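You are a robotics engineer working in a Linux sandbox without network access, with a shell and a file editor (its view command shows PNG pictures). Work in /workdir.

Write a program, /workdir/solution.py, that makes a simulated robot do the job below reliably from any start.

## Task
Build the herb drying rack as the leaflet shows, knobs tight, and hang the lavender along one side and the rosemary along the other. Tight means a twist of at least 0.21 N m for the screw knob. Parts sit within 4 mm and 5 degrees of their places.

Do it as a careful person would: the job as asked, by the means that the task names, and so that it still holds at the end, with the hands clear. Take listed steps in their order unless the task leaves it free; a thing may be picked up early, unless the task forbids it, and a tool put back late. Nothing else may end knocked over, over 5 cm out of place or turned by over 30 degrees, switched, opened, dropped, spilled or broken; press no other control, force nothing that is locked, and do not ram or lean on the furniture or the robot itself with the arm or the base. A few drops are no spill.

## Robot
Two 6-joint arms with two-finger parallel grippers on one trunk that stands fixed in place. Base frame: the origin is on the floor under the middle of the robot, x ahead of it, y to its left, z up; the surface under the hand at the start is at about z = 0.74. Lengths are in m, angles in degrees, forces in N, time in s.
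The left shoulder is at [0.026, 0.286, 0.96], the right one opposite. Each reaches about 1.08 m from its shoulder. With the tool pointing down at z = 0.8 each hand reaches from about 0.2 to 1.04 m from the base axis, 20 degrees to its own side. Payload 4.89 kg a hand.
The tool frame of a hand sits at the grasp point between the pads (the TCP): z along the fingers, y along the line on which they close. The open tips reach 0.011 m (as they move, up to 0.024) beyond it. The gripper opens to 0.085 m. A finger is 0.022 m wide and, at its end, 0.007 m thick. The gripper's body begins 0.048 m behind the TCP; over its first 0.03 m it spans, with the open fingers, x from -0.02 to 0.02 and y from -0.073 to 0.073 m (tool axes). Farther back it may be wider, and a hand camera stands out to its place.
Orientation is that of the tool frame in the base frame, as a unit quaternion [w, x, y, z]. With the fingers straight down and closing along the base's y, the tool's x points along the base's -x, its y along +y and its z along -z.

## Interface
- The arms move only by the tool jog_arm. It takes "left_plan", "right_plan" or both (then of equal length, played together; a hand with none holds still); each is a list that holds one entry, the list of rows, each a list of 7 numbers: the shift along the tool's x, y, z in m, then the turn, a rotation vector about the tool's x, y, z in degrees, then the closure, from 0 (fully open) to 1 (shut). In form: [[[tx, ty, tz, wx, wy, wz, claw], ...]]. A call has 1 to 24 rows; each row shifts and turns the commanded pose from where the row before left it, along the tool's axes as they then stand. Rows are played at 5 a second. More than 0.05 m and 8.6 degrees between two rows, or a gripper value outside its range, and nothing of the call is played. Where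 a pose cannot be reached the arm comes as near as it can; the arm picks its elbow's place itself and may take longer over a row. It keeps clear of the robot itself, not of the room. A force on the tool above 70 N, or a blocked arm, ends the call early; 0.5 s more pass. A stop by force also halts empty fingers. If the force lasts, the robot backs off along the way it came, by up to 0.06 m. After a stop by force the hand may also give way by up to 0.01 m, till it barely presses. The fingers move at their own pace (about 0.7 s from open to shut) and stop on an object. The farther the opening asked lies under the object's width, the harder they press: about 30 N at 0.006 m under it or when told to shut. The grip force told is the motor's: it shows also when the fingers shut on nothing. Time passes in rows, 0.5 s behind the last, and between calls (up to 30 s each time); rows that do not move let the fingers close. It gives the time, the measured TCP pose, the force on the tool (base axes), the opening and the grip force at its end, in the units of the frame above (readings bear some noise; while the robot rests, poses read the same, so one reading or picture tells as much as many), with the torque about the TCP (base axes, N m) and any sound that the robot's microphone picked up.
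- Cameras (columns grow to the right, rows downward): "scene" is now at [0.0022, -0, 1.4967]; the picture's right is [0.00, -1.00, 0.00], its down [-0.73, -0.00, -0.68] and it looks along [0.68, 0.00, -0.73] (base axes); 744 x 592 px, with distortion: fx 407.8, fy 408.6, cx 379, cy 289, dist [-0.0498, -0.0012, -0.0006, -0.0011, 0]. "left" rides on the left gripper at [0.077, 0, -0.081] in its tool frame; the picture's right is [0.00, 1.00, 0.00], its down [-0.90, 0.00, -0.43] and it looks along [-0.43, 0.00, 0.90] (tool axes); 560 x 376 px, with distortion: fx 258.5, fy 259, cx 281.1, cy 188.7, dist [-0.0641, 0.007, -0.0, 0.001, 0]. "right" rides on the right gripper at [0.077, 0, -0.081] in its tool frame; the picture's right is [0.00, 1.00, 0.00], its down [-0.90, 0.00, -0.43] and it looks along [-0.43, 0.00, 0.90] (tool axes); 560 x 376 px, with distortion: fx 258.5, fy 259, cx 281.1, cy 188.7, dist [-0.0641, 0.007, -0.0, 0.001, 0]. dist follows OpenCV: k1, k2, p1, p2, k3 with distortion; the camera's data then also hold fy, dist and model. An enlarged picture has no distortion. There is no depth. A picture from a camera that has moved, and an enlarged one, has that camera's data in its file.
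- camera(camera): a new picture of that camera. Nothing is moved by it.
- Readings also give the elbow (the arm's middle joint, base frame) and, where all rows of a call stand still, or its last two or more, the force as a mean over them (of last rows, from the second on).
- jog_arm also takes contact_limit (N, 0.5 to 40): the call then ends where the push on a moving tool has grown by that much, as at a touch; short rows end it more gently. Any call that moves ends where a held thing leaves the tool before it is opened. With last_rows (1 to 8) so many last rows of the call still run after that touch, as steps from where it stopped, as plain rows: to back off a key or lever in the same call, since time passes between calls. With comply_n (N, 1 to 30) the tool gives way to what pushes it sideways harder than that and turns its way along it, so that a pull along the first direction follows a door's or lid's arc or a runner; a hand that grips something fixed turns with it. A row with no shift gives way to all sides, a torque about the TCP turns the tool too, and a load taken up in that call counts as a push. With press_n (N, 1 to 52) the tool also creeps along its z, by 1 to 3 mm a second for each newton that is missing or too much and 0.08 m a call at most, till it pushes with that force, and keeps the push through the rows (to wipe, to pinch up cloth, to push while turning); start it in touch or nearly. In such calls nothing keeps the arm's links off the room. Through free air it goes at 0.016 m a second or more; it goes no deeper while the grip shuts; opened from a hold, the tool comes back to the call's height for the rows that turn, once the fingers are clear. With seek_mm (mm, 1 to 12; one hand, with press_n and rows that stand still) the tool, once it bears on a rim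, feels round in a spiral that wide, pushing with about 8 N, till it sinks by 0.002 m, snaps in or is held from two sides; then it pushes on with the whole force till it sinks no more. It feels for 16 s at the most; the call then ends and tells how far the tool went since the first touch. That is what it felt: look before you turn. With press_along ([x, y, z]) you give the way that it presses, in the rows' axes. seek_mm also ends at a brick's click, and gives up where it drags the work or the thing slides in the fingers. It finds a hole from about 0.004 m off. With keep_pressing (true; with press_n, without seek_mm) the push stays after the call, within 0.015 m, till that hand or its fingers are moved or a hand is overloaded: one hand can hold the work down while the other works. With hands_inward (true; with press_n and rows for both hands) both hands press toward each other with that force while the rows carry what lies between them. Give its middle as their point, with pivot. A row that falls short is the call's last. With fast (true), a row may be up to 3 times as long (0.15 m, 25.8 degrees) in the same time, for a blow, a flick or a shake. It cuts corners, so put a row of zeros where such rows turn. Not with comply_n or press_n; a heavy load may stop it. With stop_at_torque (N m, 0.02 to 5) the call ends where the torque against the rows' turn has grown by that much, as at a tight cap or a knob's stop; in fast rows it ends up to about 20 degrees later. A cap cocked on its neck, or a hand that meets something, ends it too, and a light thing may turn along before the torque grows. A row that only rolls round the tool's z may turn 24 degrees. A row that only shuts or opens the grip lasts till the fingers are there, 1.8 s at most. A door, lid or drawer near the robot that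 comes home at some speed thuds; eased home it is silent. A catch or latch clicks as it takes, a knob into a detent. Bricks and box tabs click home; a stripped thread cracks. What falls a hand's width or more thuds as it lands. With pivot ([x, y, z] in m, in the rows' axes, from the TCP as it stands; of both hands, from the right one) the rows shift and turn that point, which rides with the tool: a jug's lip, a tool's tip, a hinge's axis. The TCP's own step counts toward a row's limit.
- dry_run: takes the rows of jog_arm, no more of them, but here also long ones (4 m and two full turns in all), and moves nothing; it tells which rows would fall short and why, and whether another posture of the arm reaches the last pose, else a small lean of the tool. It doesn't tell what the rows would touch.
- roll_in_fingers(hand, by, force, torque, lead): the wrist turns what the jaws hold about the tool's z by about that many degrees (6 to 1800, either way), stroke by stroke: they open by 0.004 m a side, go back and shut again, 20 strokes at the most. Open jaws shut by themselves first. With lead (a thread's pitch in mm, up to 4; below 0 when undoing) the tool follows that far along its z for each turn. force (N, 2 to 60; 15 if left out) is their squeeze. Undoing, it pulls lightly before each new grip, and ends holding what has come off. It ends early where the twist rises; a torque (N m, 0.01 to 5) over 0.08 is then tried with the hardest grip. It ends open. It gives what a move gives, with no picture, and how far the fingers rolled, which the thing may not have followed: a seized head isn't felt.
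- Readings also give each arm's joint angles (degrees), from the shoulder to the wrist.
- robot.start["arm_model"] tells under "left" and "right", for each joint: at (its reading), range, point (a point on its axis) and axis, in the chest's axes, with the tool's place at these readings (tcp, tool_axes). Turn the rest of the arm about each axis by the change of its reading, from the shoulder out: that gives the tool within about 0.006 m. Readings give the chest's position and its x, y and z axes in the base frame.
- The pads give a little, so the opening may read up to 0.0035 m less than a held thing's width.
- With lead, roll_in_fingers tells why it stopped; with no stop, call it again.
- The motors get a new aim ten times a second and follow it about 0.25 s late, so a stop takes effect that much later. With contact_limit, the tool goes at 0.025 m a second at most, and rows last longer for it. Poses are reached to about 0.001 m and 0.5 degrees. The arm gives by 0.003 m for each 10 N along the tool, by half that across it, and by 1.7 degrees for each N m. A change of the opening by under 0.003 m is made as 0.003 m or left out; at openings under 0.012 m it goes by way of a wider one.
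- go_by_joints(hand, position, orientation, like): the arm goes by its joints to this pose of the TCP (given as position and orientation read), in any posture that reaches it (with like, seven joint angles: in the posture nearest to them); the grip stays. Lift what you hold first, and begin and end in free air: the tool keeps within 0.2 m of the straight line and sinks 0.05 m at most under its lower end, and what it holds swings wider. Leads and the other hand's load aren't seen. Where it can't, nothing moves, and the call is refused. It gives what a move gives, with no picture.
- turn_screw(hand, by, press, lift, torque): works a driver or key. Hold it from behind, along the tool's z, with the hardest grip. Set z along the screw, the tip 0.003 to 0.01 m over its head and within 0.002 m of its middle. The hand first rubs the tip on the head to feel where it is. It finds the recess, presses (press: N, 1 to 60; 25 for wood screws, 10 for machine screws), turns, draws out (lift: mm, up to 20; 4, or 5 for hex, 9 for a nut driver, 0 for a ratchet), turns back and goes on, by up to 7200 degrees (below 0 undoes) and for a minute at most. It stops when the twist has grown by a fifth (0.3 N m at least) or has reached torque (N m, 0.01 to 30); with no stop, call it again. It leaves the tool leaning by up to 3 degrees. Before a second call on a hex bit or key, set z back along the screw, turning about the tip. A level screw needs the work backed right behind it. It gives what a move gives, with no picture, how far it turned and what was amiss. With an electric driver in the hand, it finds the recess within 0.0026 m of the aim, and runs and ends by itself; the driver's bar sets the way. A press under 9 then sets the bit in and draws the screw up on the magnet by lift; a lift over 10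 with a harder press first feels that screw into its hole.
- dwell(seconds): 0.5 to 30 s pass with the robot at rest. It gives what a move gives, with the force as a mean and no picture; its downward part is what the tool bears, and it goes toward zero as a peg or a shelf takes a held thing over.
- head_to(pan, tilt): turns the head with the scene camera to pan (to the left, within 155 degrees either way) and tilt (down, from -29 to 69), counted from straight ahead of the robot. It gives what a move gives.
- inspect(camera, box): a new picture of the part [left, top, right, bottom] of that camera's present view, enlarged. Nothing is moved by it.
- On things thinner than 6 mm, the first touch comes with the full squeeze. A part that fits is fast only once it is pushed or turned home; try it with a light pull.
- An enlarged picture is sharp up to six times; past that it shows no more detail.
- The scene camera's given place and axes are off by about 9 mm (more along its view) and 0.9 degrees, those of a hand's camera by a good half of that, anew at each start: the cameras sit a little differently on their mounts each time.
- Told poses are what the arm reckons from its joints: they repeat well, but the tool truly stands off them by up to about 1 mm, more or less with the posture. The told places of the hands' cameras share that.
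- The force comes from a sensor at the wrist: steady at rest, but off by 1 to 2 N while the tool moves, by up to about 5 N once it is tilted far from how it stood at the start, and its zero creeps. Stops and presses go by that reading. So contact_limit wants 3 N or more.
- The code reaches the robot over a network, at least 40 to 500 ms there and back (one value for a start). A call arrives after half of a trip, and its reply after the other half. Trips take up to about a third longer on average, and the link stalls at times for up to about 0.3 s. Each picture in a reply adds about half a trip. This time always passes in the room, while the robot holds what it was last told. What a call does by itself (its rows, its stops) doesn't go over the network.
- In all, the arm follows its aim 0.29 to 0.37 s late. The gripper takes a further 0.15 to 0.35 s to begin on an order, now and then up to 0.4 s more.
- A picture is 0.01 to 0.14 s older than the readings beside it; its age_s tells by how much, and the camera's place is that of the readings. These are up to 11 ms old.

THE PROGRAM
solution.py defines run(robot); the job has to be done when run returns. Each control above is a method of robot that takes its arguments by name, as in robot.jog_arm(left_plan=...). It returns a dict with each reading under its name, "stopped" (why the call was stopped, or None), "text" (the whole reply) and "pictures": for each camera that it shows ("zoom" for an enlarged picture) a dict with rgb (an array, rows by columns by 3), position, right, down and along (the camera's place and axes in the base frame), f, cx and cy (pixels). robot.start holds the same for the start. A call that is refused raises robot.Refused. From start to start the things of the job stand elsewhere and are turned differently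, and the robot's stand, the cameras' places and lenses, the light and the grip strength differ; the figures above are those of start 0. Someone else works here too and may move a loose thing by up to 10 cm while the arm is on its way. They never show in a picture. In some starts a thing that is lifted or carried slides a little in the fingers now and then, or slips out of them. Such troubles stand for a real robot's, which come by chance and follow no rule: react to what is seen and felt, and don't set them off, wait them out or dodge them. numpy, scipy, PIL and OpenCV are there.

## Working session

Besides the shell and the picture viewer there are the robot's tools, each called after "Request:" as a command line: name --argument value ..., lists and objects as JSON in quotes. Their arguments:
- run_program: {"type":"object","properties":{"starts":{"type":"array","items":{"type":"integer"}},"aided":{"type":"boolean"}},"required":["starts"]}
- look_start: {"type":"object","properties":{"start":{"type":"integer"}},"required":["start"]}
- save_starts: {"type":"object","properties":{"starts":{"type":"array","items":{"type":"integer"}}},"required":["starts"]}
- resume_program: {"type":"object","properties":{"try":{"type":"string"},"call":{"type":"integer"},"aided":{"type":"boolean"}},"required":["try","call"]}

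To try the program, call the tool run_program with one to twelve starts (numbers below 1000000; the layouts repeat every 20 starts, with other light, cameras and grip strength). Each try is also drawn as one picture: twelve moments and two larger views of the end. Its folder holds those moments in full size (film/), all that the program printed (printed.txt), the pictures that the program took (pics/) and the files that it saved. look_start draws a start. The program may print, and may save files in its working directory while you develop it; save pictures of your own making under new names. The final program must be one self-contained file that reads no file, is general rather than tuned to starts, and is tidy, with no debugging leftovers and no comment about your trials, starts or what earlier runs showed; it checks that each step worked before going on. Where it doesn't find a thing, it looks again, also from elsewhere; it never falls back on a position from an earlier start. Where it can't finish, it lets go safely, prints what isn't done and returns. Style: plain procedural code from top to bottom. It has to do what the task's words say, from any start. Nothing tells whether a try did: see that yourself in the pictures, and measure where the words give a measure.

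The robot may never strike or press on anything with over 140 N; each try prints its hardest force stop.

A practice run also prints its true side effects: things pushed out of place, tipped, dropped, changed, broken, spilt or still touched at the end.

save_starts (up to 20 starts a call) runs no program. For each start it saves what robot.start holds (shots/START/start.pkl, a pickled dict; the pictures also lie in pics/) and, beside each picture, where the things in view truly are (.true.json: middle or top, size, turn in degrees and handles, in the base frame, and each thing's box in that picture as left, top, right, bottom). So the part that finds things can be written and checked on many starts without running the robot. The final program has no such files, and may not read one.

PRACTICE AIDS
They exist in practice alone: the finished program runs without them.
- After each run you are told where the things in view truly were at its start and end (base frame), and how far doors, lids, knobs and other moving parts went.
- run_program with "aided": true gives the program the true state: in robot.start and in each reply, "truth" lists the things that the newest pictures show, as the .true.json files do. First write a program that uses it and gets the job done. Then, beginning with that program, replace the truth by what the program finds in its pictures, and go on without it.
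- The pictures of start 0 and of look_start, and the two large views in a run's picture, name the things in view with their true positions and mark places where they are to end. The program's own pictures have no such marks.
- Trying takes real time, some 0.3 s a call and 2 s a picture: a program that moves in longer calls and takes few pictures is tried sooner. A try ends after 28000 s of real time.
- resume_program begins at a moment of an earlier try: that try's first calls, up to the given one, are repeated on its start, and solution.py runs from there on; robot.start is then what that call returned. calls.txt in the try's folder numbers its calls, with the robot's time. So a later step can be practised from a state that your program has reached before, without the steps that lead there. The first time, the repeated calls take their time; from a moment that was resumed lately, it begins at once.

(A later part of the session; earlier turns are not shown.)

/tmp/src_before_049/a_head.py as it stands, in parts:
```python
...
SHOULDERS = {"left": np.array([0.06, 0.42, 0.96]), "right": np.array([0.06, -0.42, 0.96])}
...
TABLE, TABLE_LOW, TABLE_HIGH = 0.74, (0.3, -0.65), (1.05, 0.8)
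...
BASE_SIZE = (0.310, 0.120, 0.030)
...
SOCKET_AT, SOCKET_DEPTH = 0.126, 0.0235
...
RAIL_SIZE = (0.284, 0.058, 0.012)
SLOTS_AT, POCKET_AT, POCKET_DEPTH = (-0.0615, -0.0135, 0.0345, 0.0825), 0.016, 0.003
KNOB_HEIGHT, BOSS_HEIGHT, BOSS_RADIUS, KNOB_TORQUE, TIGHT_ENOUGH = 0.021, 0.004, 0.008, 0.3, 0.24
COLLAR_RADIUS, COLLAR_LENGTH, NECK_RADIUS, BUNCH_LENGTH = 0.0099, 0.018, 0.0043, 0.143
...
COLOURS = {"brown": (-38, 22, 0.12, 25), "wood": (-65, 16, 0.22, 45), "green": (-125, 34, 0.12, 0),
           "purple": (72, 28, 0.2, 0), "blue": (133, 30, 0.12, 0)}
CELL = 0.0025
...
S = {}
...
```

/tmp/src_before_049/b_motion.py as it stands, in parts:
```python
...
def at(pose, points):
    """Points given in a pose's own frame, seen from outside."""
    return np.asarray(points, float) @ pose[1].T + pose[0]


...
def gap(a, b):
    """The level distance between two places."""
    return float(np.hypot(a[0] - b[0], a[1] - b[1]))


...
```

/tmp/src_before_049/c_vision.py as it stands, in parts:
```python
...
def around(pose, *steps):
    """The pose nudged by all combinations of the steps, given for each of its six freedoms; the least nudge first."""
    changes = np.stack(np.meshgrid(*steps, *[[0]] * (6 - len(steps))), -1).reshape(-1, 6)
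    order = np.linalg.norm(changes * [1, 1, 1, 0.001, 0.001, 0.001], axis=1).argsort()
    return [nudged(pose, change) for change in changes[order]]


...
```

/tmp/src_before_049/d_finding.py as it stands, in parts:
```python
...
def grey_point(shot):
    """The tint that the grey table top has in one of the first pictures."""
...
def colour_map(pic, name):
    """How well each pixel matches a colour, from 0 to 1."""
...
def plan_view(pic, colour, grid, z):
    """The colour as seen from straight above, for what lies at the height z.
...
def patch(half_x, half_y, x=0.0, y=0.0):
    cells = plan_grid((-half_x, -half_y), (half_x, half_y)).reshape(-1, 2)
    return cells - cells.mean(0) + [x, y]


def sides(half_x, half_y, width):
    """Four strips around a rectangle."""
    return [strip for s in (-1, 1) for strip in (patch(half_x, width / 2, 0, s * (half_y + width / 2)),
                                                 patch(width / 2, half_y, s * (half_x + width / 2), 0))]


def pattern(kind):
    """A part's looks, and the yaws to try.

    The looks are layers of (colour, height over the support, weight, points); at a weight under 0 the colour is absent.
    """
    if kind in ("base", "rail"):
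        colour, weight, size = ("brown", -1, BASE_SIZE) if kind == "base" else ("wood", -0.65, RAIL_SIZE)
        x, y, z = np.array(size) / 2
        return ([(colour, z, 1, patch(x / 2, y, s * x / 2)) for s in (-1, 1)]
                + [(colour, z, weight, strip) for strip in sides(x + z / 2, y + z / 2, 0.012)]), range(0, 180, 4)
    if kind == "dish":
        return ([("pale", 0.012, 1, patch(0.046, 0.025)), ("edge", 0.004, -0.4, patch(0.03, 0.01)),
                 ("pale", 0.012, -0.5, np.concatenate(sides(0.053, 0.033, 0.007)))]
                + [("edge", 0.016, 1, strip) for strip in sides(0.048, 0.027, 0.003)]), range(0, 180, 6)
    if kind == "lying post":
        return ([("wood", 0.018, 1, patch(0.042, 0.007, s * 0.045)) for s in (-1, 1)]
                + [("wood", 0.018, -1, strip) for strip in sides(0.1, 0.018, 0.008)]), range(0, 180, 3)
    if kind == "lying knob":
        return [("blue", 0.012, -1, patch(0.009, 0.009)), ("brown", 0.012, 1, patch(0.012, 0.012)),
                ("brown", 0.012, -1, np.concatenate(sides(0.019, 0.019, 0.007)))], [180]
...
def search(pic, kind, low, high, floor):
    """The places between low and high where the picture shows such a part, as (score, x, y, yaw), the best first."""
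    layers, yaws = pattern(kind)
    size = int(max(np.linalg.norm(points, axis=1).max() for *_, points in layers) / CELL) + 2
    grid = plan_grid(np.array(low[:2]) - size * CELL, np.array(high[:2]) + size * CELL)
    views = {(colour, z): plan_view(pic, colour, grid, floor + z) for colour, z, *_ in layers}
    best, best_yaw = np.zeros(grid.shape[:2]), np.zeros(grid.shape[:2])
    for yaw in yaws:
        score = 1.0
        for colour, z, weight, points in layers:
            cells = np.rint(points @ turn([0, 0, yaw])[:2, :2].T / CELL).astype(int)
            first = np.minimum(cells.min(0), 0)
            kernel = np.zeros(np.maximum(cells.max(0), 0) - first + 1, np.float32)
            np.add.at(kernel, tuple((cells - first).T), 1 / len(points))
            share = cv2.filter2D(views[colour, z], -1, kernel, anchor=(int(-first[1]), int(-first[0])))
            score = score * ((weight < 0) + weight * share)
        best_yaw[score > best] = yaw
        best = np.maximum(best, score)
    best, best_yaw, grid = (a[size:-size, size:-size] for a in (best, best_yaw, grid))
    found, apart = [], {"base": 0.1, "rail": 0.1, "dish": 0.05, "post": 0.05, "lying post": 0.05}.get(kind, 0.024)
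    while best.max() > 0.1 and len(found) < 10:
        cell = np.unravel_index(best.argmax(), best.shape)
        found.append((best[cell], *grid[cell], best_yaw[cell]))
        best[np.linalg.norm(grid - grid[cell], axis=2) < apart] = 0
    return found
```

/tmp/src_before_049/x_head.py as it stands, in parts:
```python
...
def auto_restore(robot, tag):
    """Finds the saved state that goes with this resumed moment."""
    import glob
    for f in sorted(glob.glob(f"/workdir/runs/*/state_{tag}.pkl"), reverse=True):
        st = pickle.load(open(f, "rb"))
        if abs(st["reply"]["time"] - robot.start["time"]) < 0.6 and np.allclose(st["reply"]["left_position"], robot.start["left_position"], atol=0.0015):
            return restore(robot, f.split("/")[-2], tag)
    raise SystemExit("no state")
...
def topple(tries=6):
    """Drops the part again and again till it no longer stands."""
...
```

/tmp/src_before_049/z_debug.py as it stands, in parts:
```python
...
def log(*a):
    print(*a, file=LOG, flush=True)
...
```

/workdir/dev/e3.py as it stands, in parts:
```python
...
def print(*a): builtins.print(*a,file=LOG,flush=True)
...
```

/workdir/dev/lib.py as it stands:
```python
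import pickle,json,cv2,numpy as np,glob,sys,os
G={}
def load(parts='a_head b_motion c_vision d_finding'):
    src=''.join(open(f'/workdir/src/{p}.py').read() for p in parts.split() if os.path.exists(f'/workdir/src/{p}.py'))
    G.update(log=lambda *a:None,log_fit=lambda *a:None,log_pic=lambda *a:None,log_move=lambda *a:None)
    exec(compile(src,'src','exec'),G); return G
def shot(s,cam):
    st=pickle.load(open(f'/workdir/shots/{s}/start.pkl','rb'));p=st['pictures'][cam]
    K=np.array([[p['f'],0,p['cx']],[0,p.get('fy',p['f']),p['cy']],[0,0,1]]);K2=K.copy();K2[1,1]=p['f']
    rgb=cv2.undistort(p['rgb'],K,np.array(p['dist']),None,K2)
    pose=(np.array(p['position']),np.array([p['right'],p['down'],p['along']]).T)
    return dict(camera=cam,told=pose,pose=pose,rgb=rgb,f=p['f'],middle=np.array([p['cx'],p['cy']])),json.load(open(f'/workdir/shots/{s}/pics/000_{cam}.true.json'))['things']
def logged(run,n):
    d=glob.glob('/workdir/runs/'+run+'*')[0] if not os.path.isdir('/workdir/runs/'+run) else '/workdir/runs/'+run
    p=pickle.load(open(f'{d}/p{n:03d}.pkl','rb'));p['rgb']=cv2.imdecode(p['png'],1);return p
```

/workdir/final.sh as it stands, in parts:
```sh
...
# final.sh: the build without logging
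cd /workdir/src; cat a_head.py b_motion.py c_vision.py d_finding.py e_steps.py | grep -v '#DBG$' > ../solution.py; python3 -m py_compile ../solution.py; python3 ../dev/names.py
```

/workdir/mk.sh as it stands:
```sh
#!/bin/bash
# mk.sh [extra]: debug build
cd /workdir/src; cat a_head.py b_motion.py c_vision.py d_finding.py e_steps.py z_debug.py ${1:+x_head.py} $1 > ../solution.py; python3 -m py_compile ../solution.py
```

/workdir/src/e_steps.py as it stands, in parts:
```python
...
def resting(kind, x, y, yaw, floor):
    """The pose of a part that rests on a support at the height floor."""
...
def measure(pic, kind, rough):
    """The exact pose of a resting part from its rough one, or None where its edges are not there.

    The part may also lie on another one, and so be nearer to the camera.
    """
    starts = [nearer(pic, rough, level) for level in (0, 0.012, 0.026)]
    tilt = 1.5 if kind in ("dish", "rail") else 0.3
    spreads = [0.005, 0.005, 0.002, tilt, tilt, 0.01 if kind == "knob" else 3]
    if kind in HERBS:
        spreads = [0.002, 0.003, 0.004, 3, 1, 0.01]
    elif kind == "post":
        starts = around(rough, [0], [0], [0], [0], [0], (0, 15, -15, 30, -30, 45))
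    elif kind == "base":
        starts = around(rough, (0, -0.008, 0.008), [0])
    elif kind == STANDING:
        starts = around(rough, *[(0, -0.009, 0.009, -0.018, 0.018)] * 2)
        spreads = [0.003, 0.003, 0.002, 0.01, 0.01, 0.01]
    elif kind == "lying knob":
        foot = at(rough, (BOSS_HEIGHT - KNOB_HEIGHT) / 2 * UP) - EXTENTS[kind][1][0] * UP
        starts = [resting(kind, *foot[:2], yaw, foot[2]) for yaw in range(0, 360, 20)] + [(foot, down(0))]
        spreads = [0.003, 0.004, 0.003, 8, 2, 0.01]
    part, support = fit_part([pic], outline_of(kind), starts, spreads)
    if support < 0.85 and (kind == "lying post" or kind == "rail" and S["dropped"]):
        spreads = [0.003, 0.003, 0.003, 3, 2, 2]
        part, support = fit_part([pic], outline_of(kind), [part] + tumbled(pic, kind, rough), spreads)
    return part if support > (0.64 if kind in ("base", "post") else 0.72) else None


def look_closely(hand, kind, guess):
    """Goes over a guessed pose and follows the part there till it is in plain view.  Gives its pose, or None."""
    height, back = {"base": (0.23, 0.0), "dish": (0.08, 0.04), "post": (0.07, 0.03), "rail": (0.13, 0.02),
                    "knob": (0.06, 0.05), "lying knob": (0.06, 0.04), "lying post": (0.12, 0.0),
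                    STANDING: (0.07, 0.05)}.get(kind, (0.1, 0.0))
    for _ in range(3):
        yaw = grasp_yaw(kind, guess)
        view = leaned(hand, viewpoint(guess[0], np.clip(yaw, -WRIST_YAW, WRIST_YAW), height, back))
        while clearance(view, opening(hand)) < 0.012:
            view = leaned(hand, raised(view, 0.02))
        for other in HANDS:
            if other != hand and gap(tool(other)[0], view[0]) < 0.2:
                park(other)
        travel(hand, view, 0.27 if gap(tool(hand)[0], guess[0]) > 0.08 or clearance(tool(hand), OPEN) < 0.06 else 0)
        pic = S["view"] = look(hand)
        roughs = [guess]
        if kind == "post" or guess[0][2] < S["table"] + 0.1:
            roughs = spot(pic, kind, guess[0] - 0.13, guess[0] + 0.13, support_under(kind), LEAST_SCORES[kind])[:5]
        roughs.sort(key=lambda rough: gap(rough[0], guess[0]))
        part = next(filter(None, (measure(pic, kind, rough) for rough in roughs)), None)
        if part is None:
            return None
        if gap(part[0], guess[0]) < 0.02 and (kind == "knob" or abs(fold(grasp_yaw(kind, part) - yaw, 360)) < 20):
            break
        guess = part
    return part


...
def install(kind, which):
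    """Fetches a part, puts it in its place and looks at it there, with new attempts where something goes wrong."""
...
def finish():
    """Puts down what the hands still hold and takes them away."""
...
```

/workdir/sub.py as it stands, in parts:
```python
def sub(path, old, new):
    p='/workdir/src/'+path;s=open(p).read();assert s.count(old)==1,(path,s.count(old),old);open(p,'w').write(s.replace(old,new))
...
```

View /tmp/a.png

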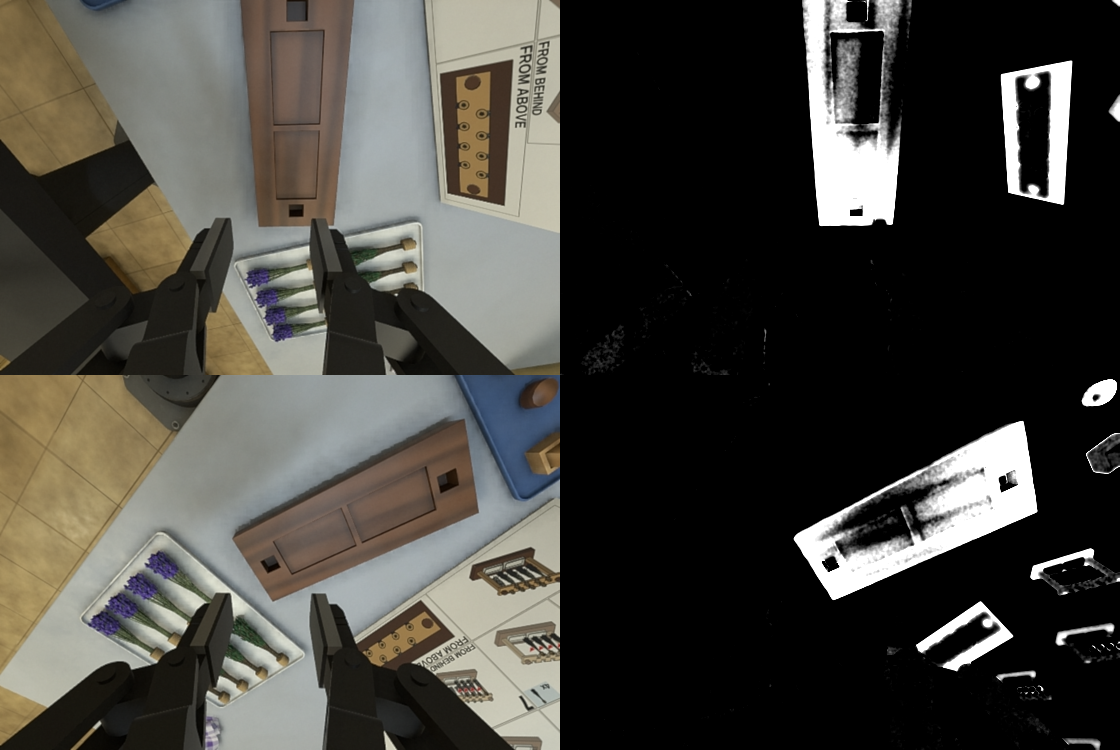

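```bash
cd /workdir; python3 - <<'E'
from sub import *
sub('a_head.py','''"purple": (72, 28, 0.2, 0), "blue": (133, 30, 0.12, 0)}''','''"purple": (72, 28, 0.2, 0), "blue": (133, 30, 0.12, 0), "glossy brown": (-28, 36, 0.09, 25)}''')
sub('d_finding.py','''("brown", -1, BASE_SIZE) if''','''("glossy brown", -1, BASE_SIZE) if''')
E
cd dev; cat > t36.py <<'E'
from lib import *
G=load('a_head b_motion c_vision d_finding e_steps');G['log_job']=lambda *a:None
globals().update(G)
import re
res=[]
for d in sorted(glob.glob('/workdir/runs/0[2-4]*_start*')):
    run=os.path.basename(d)
    if not os.path.exists(d+'/log.txt') or not os.path.exists(d+'/p004.pkl'): continue
    L=open(d+'/log.txt').read().split('\n')
    m=[l for l in L if l.startswith('cal ')]
    if run=='049_start202':
        st=pickle.load(open('/workdir/shots/202/start.pkl','rb'));grey={c:grey_point(p) for c,p in st['pictures'].items()};true=np.array([588,47.])
    elif os.path.exists(d+'/state_ready.pkl') and m:
        grey=pickle.load(open(d+'/state_ready.pkl','rb'))['grey'];true=np.array([float(v) for v in re.findall(r'\[([^\]]*)\]',m[0])[-1].split()])[:2]
    else: continue
    S.update(placed={},grey=grey)
    out=[]
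    for n in (1,4):
        for c in ((-38,22,0.12,25),COLOURS['glossy brown']):
            keep=COLOURS['glossy brown'];COLOURS['glossy brown']=c
            p=logged(run,n)
            lo,hi=(TABLE_LOW,TABLE_HIGH) if n==1 else (true/1e3-0.13,true/1e3+0.13)
            f=search(p,'base',lo,hi,0.74);COLOURS['glossy brown']=keep
            out+=[f[0][0],np.hypot(*(np.array(f[0][1:3])*1e3-true)),f[1][0] if len(f)>1 else 0] if f else [0,999,0]
    res.append(out)
    if out[7]>10 or out[10]>10 or out[9]<0.5 or out[3]<0.6 or out[5]>0.3: print(run,np.round(out,2).tolist(),flush=True)
res=np.array(res);print(len(res));np.set_printoptions(suppress=True,linewidth=200);print(np.percentile(res,[0,5,50,95,100],axis=0).round(2))
E
time python3 t36.py
```

```text
021_start55 [0.32, 17.34, 0.13, 0.26, 17.34, 0.13, 0.28, 10.31, 0.11, 0.38, 10.0, 0.12]
021_start57 [0.44, 24.93, 0.11, 0.38, 24.93, 0.13, 0.55, 5.59, 0.0, 0.61, 5.0, 0.0]
021_start58 [0.14, 59.2, 0.12, 0.13, 59.2, 0.12, 0.72, 3.54, 0.0, 0.72, 3.54, 0.0]
021_start63 [0.43, 9.82, 0.11, 0.38, 11.88, 0.14, 0.47, 3.54, 0.1, 0.59, 3.54, 0.0]
021_start65 [0.38, 5.47, 0.13, 0.31, 5.47, 0.13, 0.32, 5.59, 0.0, 0.39, 5.0, 0.0]
021_start66 [0.2, 158.25, 0.13, 0.21, 160.08, 0.13, 0.32, 7.91, 0.1, 0.35, 7.91, 0.11]
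021_start67 [0.45, 22.52, 0.11, 0.39, 23.08, 0.13, 0.57, 5.59, 0.0, 0.68, 5.59, 0.0]
021_start69 [0.26, 14.01, 0.11, 0.24, 14.01, 0.14, 0.3, 7.5, 0.0, 0.39, 10.0, 0.0]
021_start70 [0.39, 14.88, 0.12, 0.32, 14.88, 0.14, 0.63, 5.0, 0.0, 0.69, 3.54, 0.0]
021_start71 [0.61, 25.77, 0.1, 0.55, 25.77, 0.12, 0.33, 7.91, 0.1, 0.41, 7.91, 0.0]
021_start72 [0.35, 10.56, 0.11, 0.28, 10.56, 0.11, 0.32, 10.31, 0.0, 0.39, 10.31, 0.0]
033_start55 [0.32, 17.49, 0.13, 0.26, 17.49, 0.13, 0.27, 10.31, 0.11, 0.38, 7.5, 0.12]
033_start58 [0.14, 59.08, 0.12, 0.13, 59.08, 0.12, 0.72, 3.54, 0.0, 0.71, 3.54, 0.0]
033_start61 [0.57, 19.96, 0.0, 0.52, 19.96, 0.11, 0.36, 7.91, 0.0, 0.41, 7.91, 0.0]
033_start72 [0.35, 10.6, 0.11, 0.28, 10.6, 0.11, 0.32, 7.91, 0.0, 0.39, 7.91, 0.0]
033_start73 [0.33, 13.2, 0.12, 0.26, 13.2, 0.14, 0.36, 7.91, 0.0, 0.4, 7.91, 0.0]
033_start75 [0.34, 9.6, 0.13, 0.29, 9.6, 0.13, 0.34, 5.59, 0.1, 0.41, 2.5, 0.11]
033_start76 [0.36, 28.39, 0.12, 0.31, 28.39, 0.13, 0.68, 5.59, 0.0, 0.78, 5.0, 0.0]
033_start77 [0.55, 11.06, 0.0, 0.5, 11.06, 0.12, 0.35, 5.0, 0.0, 0.39, 5.0, 0.0]
033_start78 [0.19, 18.9, 0.12, 0.18, 18.9, 0.14, 0.53, 5.59, 0.0, 0.59, 5.59, 0.0]
033_start79 [0.26, 21.68, 0.11, 0.2, 21.68, 0.14, 0.32, 7.5, 0.0, 0.39, 7.5, 0.0]
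049_start200 [0.36, 30.03, 0.11, 0.29, 30.03, 0.14, 0.37, 7.91, 0.0, 0.38, 7.91, 0.0]
049_start202 [0.84, 28.36, 0.0, 0.84, 28.36, 0.0, 0.2, 68.01, 0.0, 0.32, 5.59, 0.0]
049_start203 [0.8, 17.62, 0.0, 0.76, 19.3, 0.0, 0.27, 7.91, 0.0, 0.38, 7.5, 0.0]
049_start204 [0.76, 11.81, 0.0, 0.72, 11.81, 0.11, 0.34, 5.0, 0.0, 0.41, 5.0, 0.0]
049_start205 [0.19, 19.77, 0.12, 0.18, 17.4, 0.14, 0.31, 10.31, 0.0, 0.39, 10.31, 0.0]
049_start206 [0.2, 121.1, 0.17, 0.21, 123.29, 0.15, 0.76, 3.54, 0.12, 0.77, 3.54, 0.13]
049_start207 [0.39, 10.79, 0.11, 0.34, 10.79, 0.13, 0.33, 7.91, 0.0, 0.39, 7.5, 0.0]
049_start208 [0.44, 16.67, 0.1, 0.39, 16.67, 0.13, 0.34, 7.07, 0.0, 0.39, 7.07, 0.0]
049_start209 [0.65, 1.49, 0.0, 0.63, 1.49, 0.1, 0.32, 5.0, 0.0, 0.41, 5.59, 0.0]
049_start210 [0.42, 7.38, 0.12, 0.35, 7.38, 0.13, 0.32, 5.59, 0.0, 0.4, 5.59, 0.0]
049_start211 [0.72, 15.26, 0.1, 0.66, 15.26, 0.12, 0.29, 7.91, 0.11, 0.39, 7.91, 0.0]
36
[[  0.14   1.49   0.     0.13   1.49   0.     0.2    3.54   0.     0.32   2.5    0.  ]
 [  0.18   6.9    0.     0.17   6.9    0.     0.27   3.54   0.     0.37   3.28   0.  ]
 [  0.39  17.55   0.11   0.33  17.44   0.13   0.34   5.59   0.     0.4    5.59   0.  ]
 [  0.79  74.68   0.13   0.74  75.22   0.14   0.72  10.31   0.11   0.73  10.08   0.12]
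 [  0.84 158.25   0.17   0.84 160.08   0.15   0.76  68.01   0.12   0.78  10.31   0.13]]
real	5m4.001s
user	5m0.671s
sys	0m3.622s
```

```bash
cd /workdir/dev; cat > t37.py <<'E'
from lib import *
G=load('a_head b_motion c_vision d_finding e_steps');G['log_job']=lambda *a:None
globals().update(G)
ims=[]
for run in ('033_start58','049_start206','049_start205','033_start79'):
    S.update(placed={},grey=pickle.load(open(f'/workdir/runs/{run}/state_ready.pkl','rb'))['grey'])
    p=logged(run,1);m=colour_map(p,'glossy brown')
    ims.append(cv2.resize(np.hstack([p['rgb'][...,::-1],np.dstack([m*255]*3).astype(np.uint8)])[80:480],None,fx=.6,fy=.6,interpolation=cv2.INTER_AREA))
cv2.imwrite('/tmp/a.png',np.vstack([np.hstack(ims[:2]),np.hstack(ims[2:])]))
E
python3 t37.py
```

```text
(no output)
```

View /tmp/a.png

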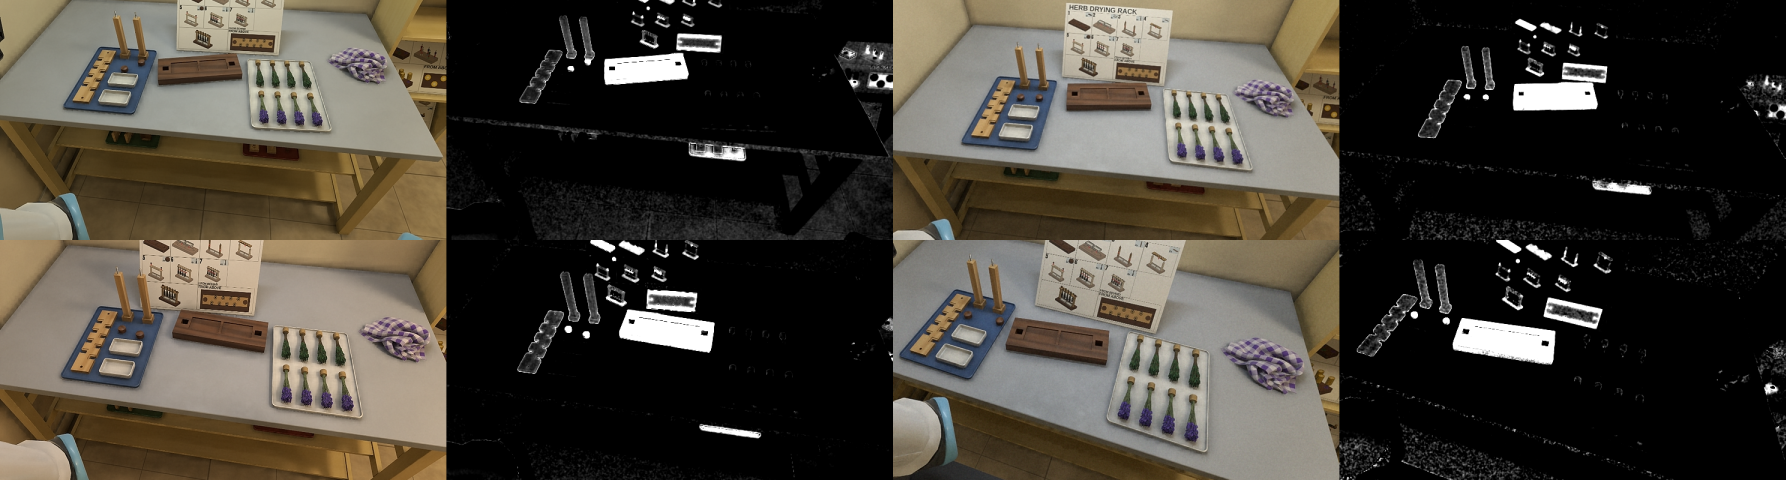

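```bash
cd /workdir; python3 - <<'E'
from sub import *
sub('d_finding.py','''    The looks are layers of (colour, height over the support, weight, points); at a weight under 0 the colour is absent.
    """
    if kind in ("base", "rail"):
        colour, weight, size = ("glossy brown", -1, BASE_SIZE) if kind == "base" else ("wood", -0.65, RAIL_SIZE)
        x, y, z = np.array(size) / 2
        return ([(colour, z, 1, patch(x / 2, y, s * x / 2)) for s in (-1, 1)]
                + [(colour, z, weight, strip) for strip in sides(x + z / 2, y + z / 2, 0.012)]), range(0, 180, 4)
''','''    The looks are layers of (colour, height over the support, weight, points); at a weight under 0 the colour is absent.
    With two heights, the colour counts where it is seen at both: that is the footprint of an upright box.
    """
    if kind in ("base", "rail"):
        colour, z, weight, (x, y, _) = {"base": ("glossy brown", (0.0, BASE_SIZE[2]), -1, BASE_SIZE),
                                        "rail": ("wood", RAIL_SIZE[2] / 2, -0.65, RAIL_SIZE)}[kind]
        return ([(colour, z, 1, patch(x / 4, y / 2, s * x / 4)) for s in (-1, 1)]
                + [(colour, z, weight, strip) for strip in sides(x / 2 + 0.003, y / 2 + 0.003, 0.012)]), range(0, 180, 4)
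''')
sub('d_finding.py','''    views = {(colour, z): plan_view(pic, colour, grid, floor + z) for colour, z, *_ in layers}
''','''    views = {(colour, z): np.min([plan_view(pic, colour, grid, height) for height in floor + np.ravel(z)], 0)
             for colour, z in {layer[:2] for layer in layers}}
''')
sub('e_steps.py','''        roughs.sort(key=lambda rough: gap(rough[0], guess[0]))
''','''        roughs = sorted(roughs, key=lambda rough: gap(rough[0], guess[0])) + [guess] * (kind in ("base", "rail"))
''')
sub('e_steps.py','''        starts = around(rough, (0, -0.008, 0.008), [0])
''','''        starts = around(rough, np.arange(-2, 3) * 0.008, (0, -0.012, 0.012))
''')
E
cd dev; python3 - <<'E'
s=open('t36.py').read()
s=s.replace("for c in ((-38,22,0.12,25),COLOURS['glossy brown']):","for c in (COLOURS['glossy brown'],):").replace("if out[7]>10 or out[10]>10 or out[9]<0.5 or out[3]<0.6 or out[5]>0.3:","if out[4]>8 or out[0]<0.6 or out[3]<0.4 or out[2]>0.3:")
open('t36.py','w').write(s)
E
time python3 t36.py
```

```text
021_start55 [0.83, 17.34, 0.0, 0.35, 10.0, 0.0]
021_start58 [0.57, 46.28, 0.0, 0.7, 0.0, 0.0]
021_start65 [0.76, 5.47, 0.0, 0.39, 3.54, 0.0]
021_start66 [0.46, 40.04, 0.14, 0.31, 15.21, 0.0]
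021_start69 [0.78, 9.12, 0.0, 0.36, 22.64, 0.0]
021_start71 [0.68, 24.98, 0.0, 0.36, 0.0, 0.0]
021_start72 [0.83, 12.25, 0.0, 0.36, 2.5, 0.0]
033_start55 [0.83, 17.49, 0.0, 0.35, 12.5, 0.0]
033_start58 [0.58, 46.17, 0.0, 0.7, 0.0, 0.0]
033_start61 [0.85, 18.19, 0.0, 0.37, 0.0, 0.0]
033_start72 [0.83, 12.26, 0.0, 0.36, 3.54, 0.0]
033_start73 [0.83, 10.91, 0.0, 0.38, 0.0, 0.0]
033_start77 [0.73, 10.3, 0.0, 0.36, 3.54, 0.0]
033_start79 [0.54, 19.27, 0.0, 0.35, 0.0, 0.0]
049_start200 [0.81, 27.54, 0.0, 0.34, 0.0, 0.0]
049_start202 [0.69, 31.29, 0.0, 0.28, 23.72, 0.0]
049_start203 [0.71, 21.15, 0.0, 0.34, 5.0, 0.0]
049_start204 [0.76, 9.14, 0.0, 0.39, 3.54, 0.0]
049_start205 [0.71, 17.4, 0.0, 0.34, 2.5, 0.0]
049_start206 [0.58, 43.56, 0.15, 0.75, 2.5, 0.0]
049_start207 [0.77, 8.79, 0.0, 0.36, 5.0, 0.0]
049_start208 [0.78, 13.59, 0.0, 0.37, 2.5, 0.0]
049_start209 [0.81, 3.31, 0.0, 0.39, 2.5, 0.0]
049_start210 [0.79, 5.49, 0.0, 0.38, 0.0, 0.0]
049_start211 [0.81, 18.68, 0.0, 0.35, 10.31, 0.0]
36
[[ 0.46  3.31  0.    0.28  0.    0.  ]
 [ 0.56  5.49  0.    0.33  0.    0.  ]
 [ 0.78 17.44  0.    0.38  2.5   0.  ]
 [ 0.83 44.21  0.04  0.75 17.06  0.  ]
 [ 0.85 46.28  0.15  0.78 23.72  0.  ]]
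real	2m19.905s
user	2m19.469s
sys	0m0.680s
```

```bash
cd /workdir; python3 - <<'E'
from sub import *
sub('e_steps.py','np.arange(-2, 3) * 0.008, (0, -0.012, 0.012))','np.arange(-3, 4) * 0.009, (0, -0.012, 0.012))')
sub('d_finding.py','''                + [(colour, z, weight, strip) for strip in sides(x / 2 + 0.003, y / 2 + 0.003, 0.012)]), range(0, 180, 4)
''','''                + [(colour, z, weight, strip) for strip in sides(x / 2 + 0.003, y / 2 + 0.003, 0.012)],
                range(0, 180, 4))
''')
E
cd dev; python3 - <<'E'
s=open('t36.py').read()
i=s.index("    out=[]");j=s.index("res=np.array")
s=s[:i]+'''    p=logged(run,4);f=search(p,'base',true/1e3-0.13,true/1e3+0.13,0.74);t0=time.time()
    measure(p,'base',resting('base',*f[0][1:],0.74));part,sup=G['last']
    res.append([np.hypot(*(part[0][:2]*1e3-true)),sup,time.time()-t0])
'''+s[j:]
s=s.replace("G['log_job']=lambda *a:None","G['log_job']=lambda pics,o,st,sp,part,sup,m: G.update(last=(part,sup));import time")
open('t38.py','w').write(s)
E
time python3 t38.py
```

```text
36
[[0.31 0.86 0.99]
 [0.55 0.91 1.  ]
 [1.22 0.98 1.06]
 [2.2  1.   1.12]
 [2.39 1.   1.12]]
real	1m4.459s
user	1m42.240s
sys	0m1.868s
```

```bash
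cd /workdir; for r in runs/049_start2*; do echo "== $r"; grep -h "TROUBLE" $r/log.txt; grep -h "roll" $r/log.txt | sed 's/.*roll//' | cut -c1-200; grep -h "^confirm" $r/log.txt | awk '{print $NF}' | sort -n | head -2 | tr '\n' ' '; done
```

```text
== runs/049_start200
ed: 1070.0', 'strokes: 7']
ed: 900.0', 'strokes: 6']
ed: 602.0', 'strokes: 6', 'stopped: it turns too hard, or the strokes slip, at about 0.29 N m']
ed: 1080.0', 'strokes: 7']
ed: 900.0', 'strokes: 6']
ed: 320.0', 'strokes: 4', 'stopped: it turns too hard, or the strokes slip, at about 0.29 N m']
0.85 0.85 == runs/049_start201
ed: 1080.0', 'strokes: 7']
ed: 900.0', 'strokes: 6']
ed: 207.0', 'strokes: 4', 'stopped: it turns too hard, or the strokes slip, at about 0.29 N m']
ed: 1060.0', 'strokes: 7']
ed: 900.0', 'strokes: 6']
ed: 202.0', 'strokes: 5', 'stopped: the twist at the wrist rose to the torque asked for']
0.81 0.82 == runs/049_start202
== runs/049_start203
ed: 1050.0', 'strokes: 7']
ed: 900.0', 'strokes: 6']
ed: 269.0', 'strokes: 4', 'stopped: the twist at the wrist rose to the torque asked for']
ed: 1070.0', 'strokes: 7']
ed: 900.0', 'strokes: 6']
ed: 181.0', 'strokes: 4', 'stopped: the twist at the wrist rose to the torque asked for']
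0.88 0.89 == runs/049_start204
ed: 1080.0', 'strokes: 7']
ed: 900.0', 'strokes: 6']
ed: 201.0', 'strokes: 4', 'stopped: the twist at the wrist rose to the torque asked for']
ed: 1070.0', 'strokes: 7']
ed: 900.0', 'strokes: 6']
ed: 252.0', 'strokes: 4', 'stopped: the twist at the wrist rose to the torque asked for']
0.85 0.9 == runs/049_start205
ed: 1060.0', 'strokes: 7']
ed: 900.0', 'strokes: 6']
ed: 246.0', 'strokes: 4', 'stopped: the twist at the wrist rose to the torque asked for']
ed: 1080.0', 'strokes: 7']
ed: 900.0', 'strokes: 6']
ed: 140.0', 'strokes: 4', 'stopped: the twist at the wrist rose to the torque asked for']
0.78 0.81 == runs/049_start206
ed: 1060.0', 'strokes: 7']
ed: 900.0', 'strokes: 6']
ed: 229.0', 'strokes: 5', 'stopped: the twist at the wrist rose to the torque asked for']
ed: 1080.0', 'strokes: 7']
ed: 900.0', 'strokes: 6']
ed: 203.0', 'strokes: 4', 'stopped: the twist at the wrist rose to the torque asked for']
0.79 0.87 == runs/049_start207
ed: 1060.0', 'strokes: 7']
ed: 900.0', 'strokes: 6']
ed: 361.0', 'strokes: 5', 'stopped: it turns too hard, or the strokes slip, at about 0.25 N m']
ed: 1080.0', 'strokes: 7']
ed: 900.0', 'strokes: 6']
ed: 577.0', 'strokes: 7', 'stopped: it turns too hard, or the strokes slip, at about 0.25 N m']
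0.85 0.85 == runs/049_start208
ed: 1080.0', 'strokes: 7']
ed: 900.0', 'strokes: 6']
ed: 201.0', 'strokes: 4', 'stopped: the twist at the wrist rose to the torque asked for']
ed: 1070.0', 'strokes: 7']
ed: 900.0', 'strokes: 6']
ed: 200.0', 'strokes: 4', 'stopped: the twist at the wrist rose to the torque asked for']
0.77 0.79 == runs/049_start209
ed: 1080.0', 'strokes: 7']
ed: 900.0', 'strokes: 6']
ed: 204.0', 'strokes: 4', 'stopped: the twist at the wrist rose to the torque asked for']
ed: 1070.0', 'strokes: 7']
ed: 900.0', 'strokes: 6']
ed: 204.0', 'strokes: 4', 'stopped: the twist at the wrist rose to the torque asked for']
0.84 0.89 == runs/049_start210
ed: 1060.0', 'strokes: 7']
ed: 900.0', 'strokes: 6']
ed: 244.0', 'strokes: 4', 'stopped: the twist at the wrist rose to the torque asked for']
ed: 1070.0', 'strokes: 7']
ed: 900.0', 'strokes: 6']
ed: 201.0', 'strokes: 4', 'stopped: the twist at the wrist rose to the torque asked for']
0.83 0.83 == runs/049_start211
ed: 1050.0', 'strokes: 7']
ed: 900.0', 'strokes: 6']
ed: 273.0', 'strokes: 4', 'stopped: the twist at the wrist rose to the torque asked for']
ed: 1080.0', 'strokes: 7']
ed: 900.0', 'strokes: 6']
ed: 201.0', 'strokes: 4', 'stopped: the twist at the wrist rose to the torque asked for']
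0.86 0.87 
```

```bash
cd /workdir; grep -h "roll.*stopped" runs/0[2-4]*/log.txt | sed 's/.*stopped: //' | sort | uniq -c; grep "roll" runs/049_start207/log.txt | cut -c1-260; for r in runs/049_start2* runs/033*; do echo -n "$(basename $r) "; grep -o "g=[0-9]*" $r/log.txt | cut -c3- | sort -n | tail -1 | tr '\n' ' '; grep -o "at about [0-9.]*" $r/log.txt | tr '\n' ' '; echo; done
```

```text
      2 it turns too hard, or the strokes slip, at about 0.25 N m']
      3 it turns too hard, or the strokes slip, at about 0.29 N m']
     57 the twist at the wrist rose to the torque asked for']
  t=273 l p=[664.6 207.  975.7] z=[-0.3  0.1] yaw=-159.9 F=[0.4, 0.0, 0.9] T=[0.03 0.01 0.  ] w=42.0 g=0 roll ['fingers rolled: 1060.0', 'strokes: 7']
  t=336 l p=[664.7 206.8 974. ] z=[ 0.6 -0.3] yaw=-159.2 F=[0.1, 0.1, 0.5] T=[ 0.01 -0.02  0.01] w=42.0 g=0 roll ['fingers rolled: 900.0', 'strokes: 6']
  t=388 l p=[665.4 206.9 973.6] z=[ 0.1 -0.4] yaw=-19.2 F=[0.3, 0.3, 0.5] T=[-0.03  0.02  0.01] w=42.0 g=0 roll ['fingers rolled: 361.0', 'strokes: 5', 'stopped: it turns too hard, or the strokes slip, at about 0.25 N m']
  t=488 l p=[682.4 -43.  976.3] z=[ 0.  -1.2] yaw=179.8 F=[0.0, -0.3, 0.4] T=[ 0.06 -0.02 -0.01] w=41.3 g=0 roll ['fingers rolled: 1080.0', 'strokes: 7']
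  t=551 l p=[682.8 -42.1 975. ] z=[ 0.1 -0.6] yaw=179.8 F=[0.0, 0.4, 1.0] T=[-0.03 -0.03 -0.02] w=41.3 g=0 roll ['fingers rolled: 900.0', 'strokes: 6']
  t=626 l p=[682.5 -43.7 974.4] z=[-0.3 -0.8] yaw=-59.1 F=[0.0, 0.5, 0.8] T=[-0.09 -0.01 -0.01] w=40.8 g=0 roll ['fingers rolled: 577.0', 'strokes: 7', 'stopped: it turns too hard, or the strokes slip, at about 0.25 N m']
049_start200 22 at about 0.29 at about 0.29 
049_start201 22 at about 0.29 
049_start202 0 
049_start203 34 
049_start204 26 
049_start205 44 
049_start206 29 
049_start207 20 at about 0.25 at about 0.25 
049_start208 41 
049_start209 37 
049_start210 43 
049_start211 34 
033_start55 37 
033_start58 35 
033_start61 39 
033_start68 43 
033_start72 32 
033_start73 36 
033_start74 43 
033_start75 34 
033_start76 38 
033_start77 26 
033_start78 44 
033_start79 34 
```

View /workdir/runs/049_start207/film.png

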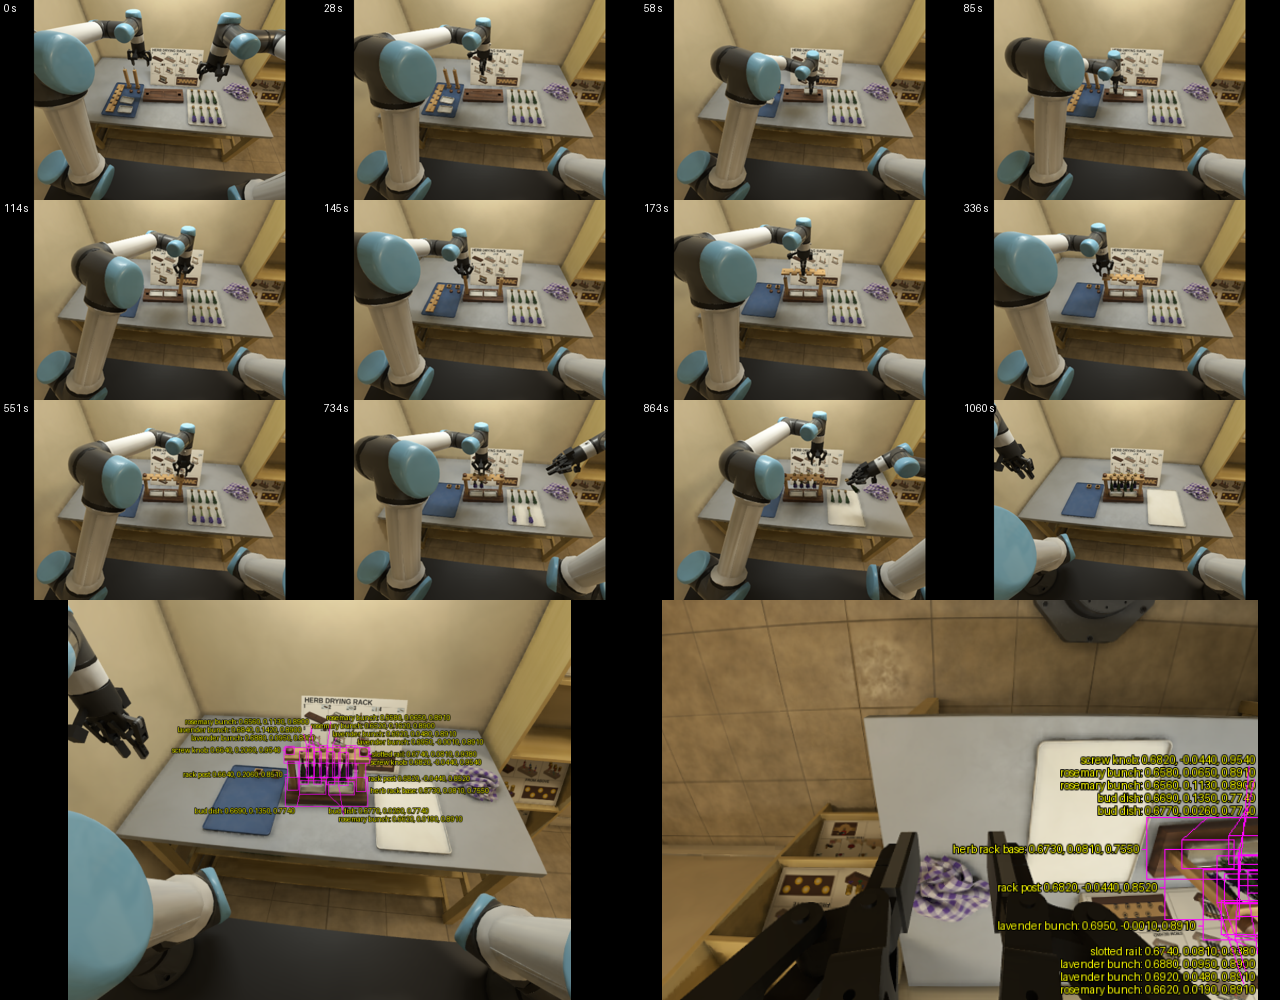

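```bash
cd /workdir; python3 - <<'E'
from sub import *
sub('a_head.py','0.021, 0.004, 0.008, 0.3, 0.24','0.021, 0.004, 0.008, 0.3, 0.225')
E
cat > src/x_exp.py <<'E'

def run(robot):
    auto_restore(robot, "dish")
    ends = sorted((-1, 1), key=lambda side: -gap(at(S["base"], (side * SOCKET_AT, 0, 0)), SHOULDERS["left"]))
    try:
        for side in ends:
            topple(4)
            install("post", side); print("ok")
    except (Trouble, Missing) as why:
        print("failed", why)
    finish()
E
./mk.sh x_exp.py; for r in runs/049_start2*; do echo -n "$(basename $r): "; for t in ready dish post rail knobs; do echo -n "$(python3 dev/callof.py $(basename $r) $t 2>/dev/null) "; done; echo; done
```

```text
049_start200: ['19 58.4 s jog_arm', '20 58.5 s inspect'] 58.4 ['48 105.2 s jog_arm', '49 105.3 s inspect'] 105.2 ['87 161.9 s jog_arm', '88 162.0 s inspect'] 161.9 ['101 188.6 s jog_arm', '102 188.7 s inspect'] 188.6 ['140 609.1 s jog_arm', '141 609.2 s inspect'] 609.1 
049_start201: ['9 23.9 s jog_arm', '10 24.2 s inspect'] 23.9 ['39 94.0 s jog_arm', '40 94.3 s inspect'] 94.0 ['72 147.0 s jog_arm', '73 147.2 s inspect'] 147.0 ['86 176.0 s jog_arm', '87 176.2 s inspect'] 176.0 ['124 586.3 s jog_arm', '125 586.6 s inspect'] 586.3 
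049_start202:      
049_start203: ['9 25.6 s jog_arm', '10 25.7 s inspect'] 25.6 ['43 90.2 s jog_arm', '44 90.3 s inspect'] 90.2 ['77 140.8 s jog_arm', '78 140.9 s inspect'] 140.8 ['93 170.0 s jog_arm', '94 170.1 s inspect'] 170.0 ['138 566.1 s jog_arm', '139 566.2 s inspect'] 566.1 
049_start204: ['17 53.7 s jog_arm', '18 53.8 s inspect'] 53.7 ['47 107.7 s jog_arm', '48 107.8 s inspect'] 107.7 ['80 154.7 s jog_arm', '81 154.8 s inspect'] 154.7 ['94 180.7 s jog_arm', '95 180.8 s inspect'] 180.7 ['134 578.2 s jog_arm', '135 578.3 s inspect'] 578.2 
049_start205: ['19 61.6 s jog_arm', '20 61.8 s inspect'] 61.6 ['48 109.3 s jog_arm', '49 109.5 s inspect'] 109.3 ['78 157.0 s jog_arm', '79 157.2 s inspect'] 157.0 ['92 184.3 s jog_arm', '93 184.5 s inspect'] 184.3 ['134 587.7 s jog_arm', '135 587.9 s inspect'] 587.7 
049_start206: ['25 77.4 s jog_arm', '26 77.7 s inspect'] 77.4 ['54 126.7 s jog_arm', '55 126.9 s inspect'] 126.7 ['88 181.3 s jog_arm', '89 181.5 s inspect'] 181.3 ['103 210.8 s jog_arm', '104 211.0 s inspect'] 210.8 ['142 602.2 s jog_arm', '143 602.4 s inspect'] 602.2 
049_start207: ['9 27.9 s jog_arm', '10 28.3 s inspect'] 27.9 ['37 94.3 s jog_arm', '38 94.7 s inspect'] 94.3 ['71 155.1 s jog_arm', '72 155.5 s inspect'] 155.1 ['85 186.0 s jog_arm', '86 186.4 s inspect'] 186.0 ['123 635.8 s jog_arm', '124 636.1 s inspect'] 635.8 
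049_start208: ['18 62.9 s jog_arm', '19 63.0 s inspect'] 62.9 ['46 112.3 s jog_arm', '47 112.3 s inspect'] 112.3 ['77 156.9 s jog_arm', '78 157.0 s inspect'] 156.9 ['91 183.1 s jog_arm', '92 183.2 s inspect'] 183.1 ['129 580.1 s jog_arm', '130 580.2 s inspect'] 580.1 
049_start209: ['9 21.5 s jog_arm', '10 21.6 s inspect'] 21.5 ['37 80.8 s jog_arm', '38 80.8 s inspect'] 80.8 ['67 124.2 s jog_arm', '68 124.3 s inspect'] 124.2 ['84 153.9 s jog_arm', '85 154.0 s inspect'] 153.9 ['122 537.5 s jog_arm', '123 537.6 s inspect'] 537.5 
049_start210: ['15 54.7 s jog_arm', '16 54.9 s inspect'] 54.7 ['43 102.2 s jog_arm', '44 102.4 s inspect'] 102.2 ['76 153.9 s jog_arm', '77 154.0 s inspect'] 153.9 ['90 181.2 s jog_arm', '91 181.4 s inspect'] 181.2 ['128 571.1 s jog_arm', '129 571.3 s inspect'] 571.1 
049_start211: ['9 26.6 s jog_arm', '10 26.7 s inspect'] 26.6 ['39 87.4 s jog_arm', '40 87.5 s inspect'] 87.4 ['75 141.8 s jog_arm', '76 141.9 s inspect'] 141.8 ['89 169.1 s jog_arm', '90 169.2 s inspect'] 169.1 ['131 558.5 s jog_arm', '132 558.6 s inspect'] 558.5 
```

Request:
resume_program --try "033_start74" --call 40 --aided true

```text
start 74: the program ran to its end; ended at 477 s after 195 calls; force stops 0; side effects: none; picture: runs/051_start74/film.png
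truly, at the start (base frame, m): herb rack base middle [0.665, 0.181, 0.755], turned -94.0 degrees; rack post middle [0.797, 0.477, 0.848], turned -91.0 degrees; bud dish middle [0.559, 0.444, 0.753], turned -91.0 degrees; rack post middle [0.795, 0.402, 0.848], turned -91.0 degrees; bud dish middle [0.65, 0.433, 0.753], turned -91.0 degrees; slotted rail middle [0.674, 0.553, 0.75], turned -1.0 degrees; lavender bunch middle [0.582, -0.056, 0.756], turned -91.0 degrees; lavender bunch middle [0.582, -0.112, 0.756], turned -91.0 degrees; lavender bunch middle [0.582, -0.168, 0.756], turned -91.0 degrees; lavender bunch middle [0.582, -0.224, 0.756], turned -91.0 degrees; rosemary bunch middle [0.752, -0.056, 0.756], turned -91.0 degrees; rosemary bunch middle [0.752, -0.112, 0.756], turned -91.0 degrees; rosemary bunch middle [0.752, -0.168, 0.756], turned -91.0 degrees; rosemary bunch middle [0.752, -0.224, 0.756], turned -91.0 degrees; screw knob middle [0.729, 0.479, 0.754], turned 89.0 degrees; screw knob middle [0.718, 0.391, 0.754], turned 37.0 degrees
truly, at the end (base frame, m): herb rack base middle [0.665, 0.181, 0.755], turned -94.0 degrees; rack post middle [0.649, 0.431, 0.848], turned -90.0 degrees; bud dish middle [0.661, 0.127, 0.774], turned -94.0 degrees; rack post middle [0.663, 0.136, 0.794], turned -34.0 degrees; bud dish middle [0.669, 0.235, 0.774], turned -94.0 degrees; slotted rail middle [0.674, 0.553, 0.75], turned -1.0 degrees; lavender bunch middle [0.582, -0.056, 0.756], turned -91.0 degrees; lavender bunch middle [0.582, -0.112, 0.756], turned -91.0 degrees; lavender bunch middle [0.582, -0.168, 0.756], turned -91.0 degrees; lavender bunch middle [0.582, -0.224, 0.756], turned -91.0 degrees; rosemary bunch middle [0.752, -0.056, 0.756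], turned -91.0 degrees; rosemary bunch middle [0.752, -0.112, 0.756], turned -91.0 degrees; rosemary bunch middle [0.752, -0.168, 0.756], turned -91.0 degrees; rosemary bunch middle [0.752, -0.224, 0.756], turned -91.0 degrees; screw knob middle [0.729, 0.479, 0.754], turned 89.0 degrees; screw knob middle [0.718, 0.391, 0.754], turned 37.0 degrees
drop 0.37 []
Trying again: dropped.
Trying again: the left hand fell short of its goal.
drop 0.53 [([-30, 131, -18], -52, 90), ([41, 0, 25], 56, 90)]
Trying again: dropped.
Trying again: the left hand fell short of its goal.
Trying again: the left hand fell short of its goal.
Trying again: the left hand fell short of its goal.
Trying again: the left hand fell short of its goal.
Trying again: the left hand fell short of its goal.
Trying again: the left hand fell short of its goal.
Trying again: the left hand fell short of its goal.
Trying again: the left hand fell short of its goal.
Trying again: the left hand fell short of its goal.
failed a post could not be put in its place
The hands are not yet free: the left hand fell short of its goal.
```

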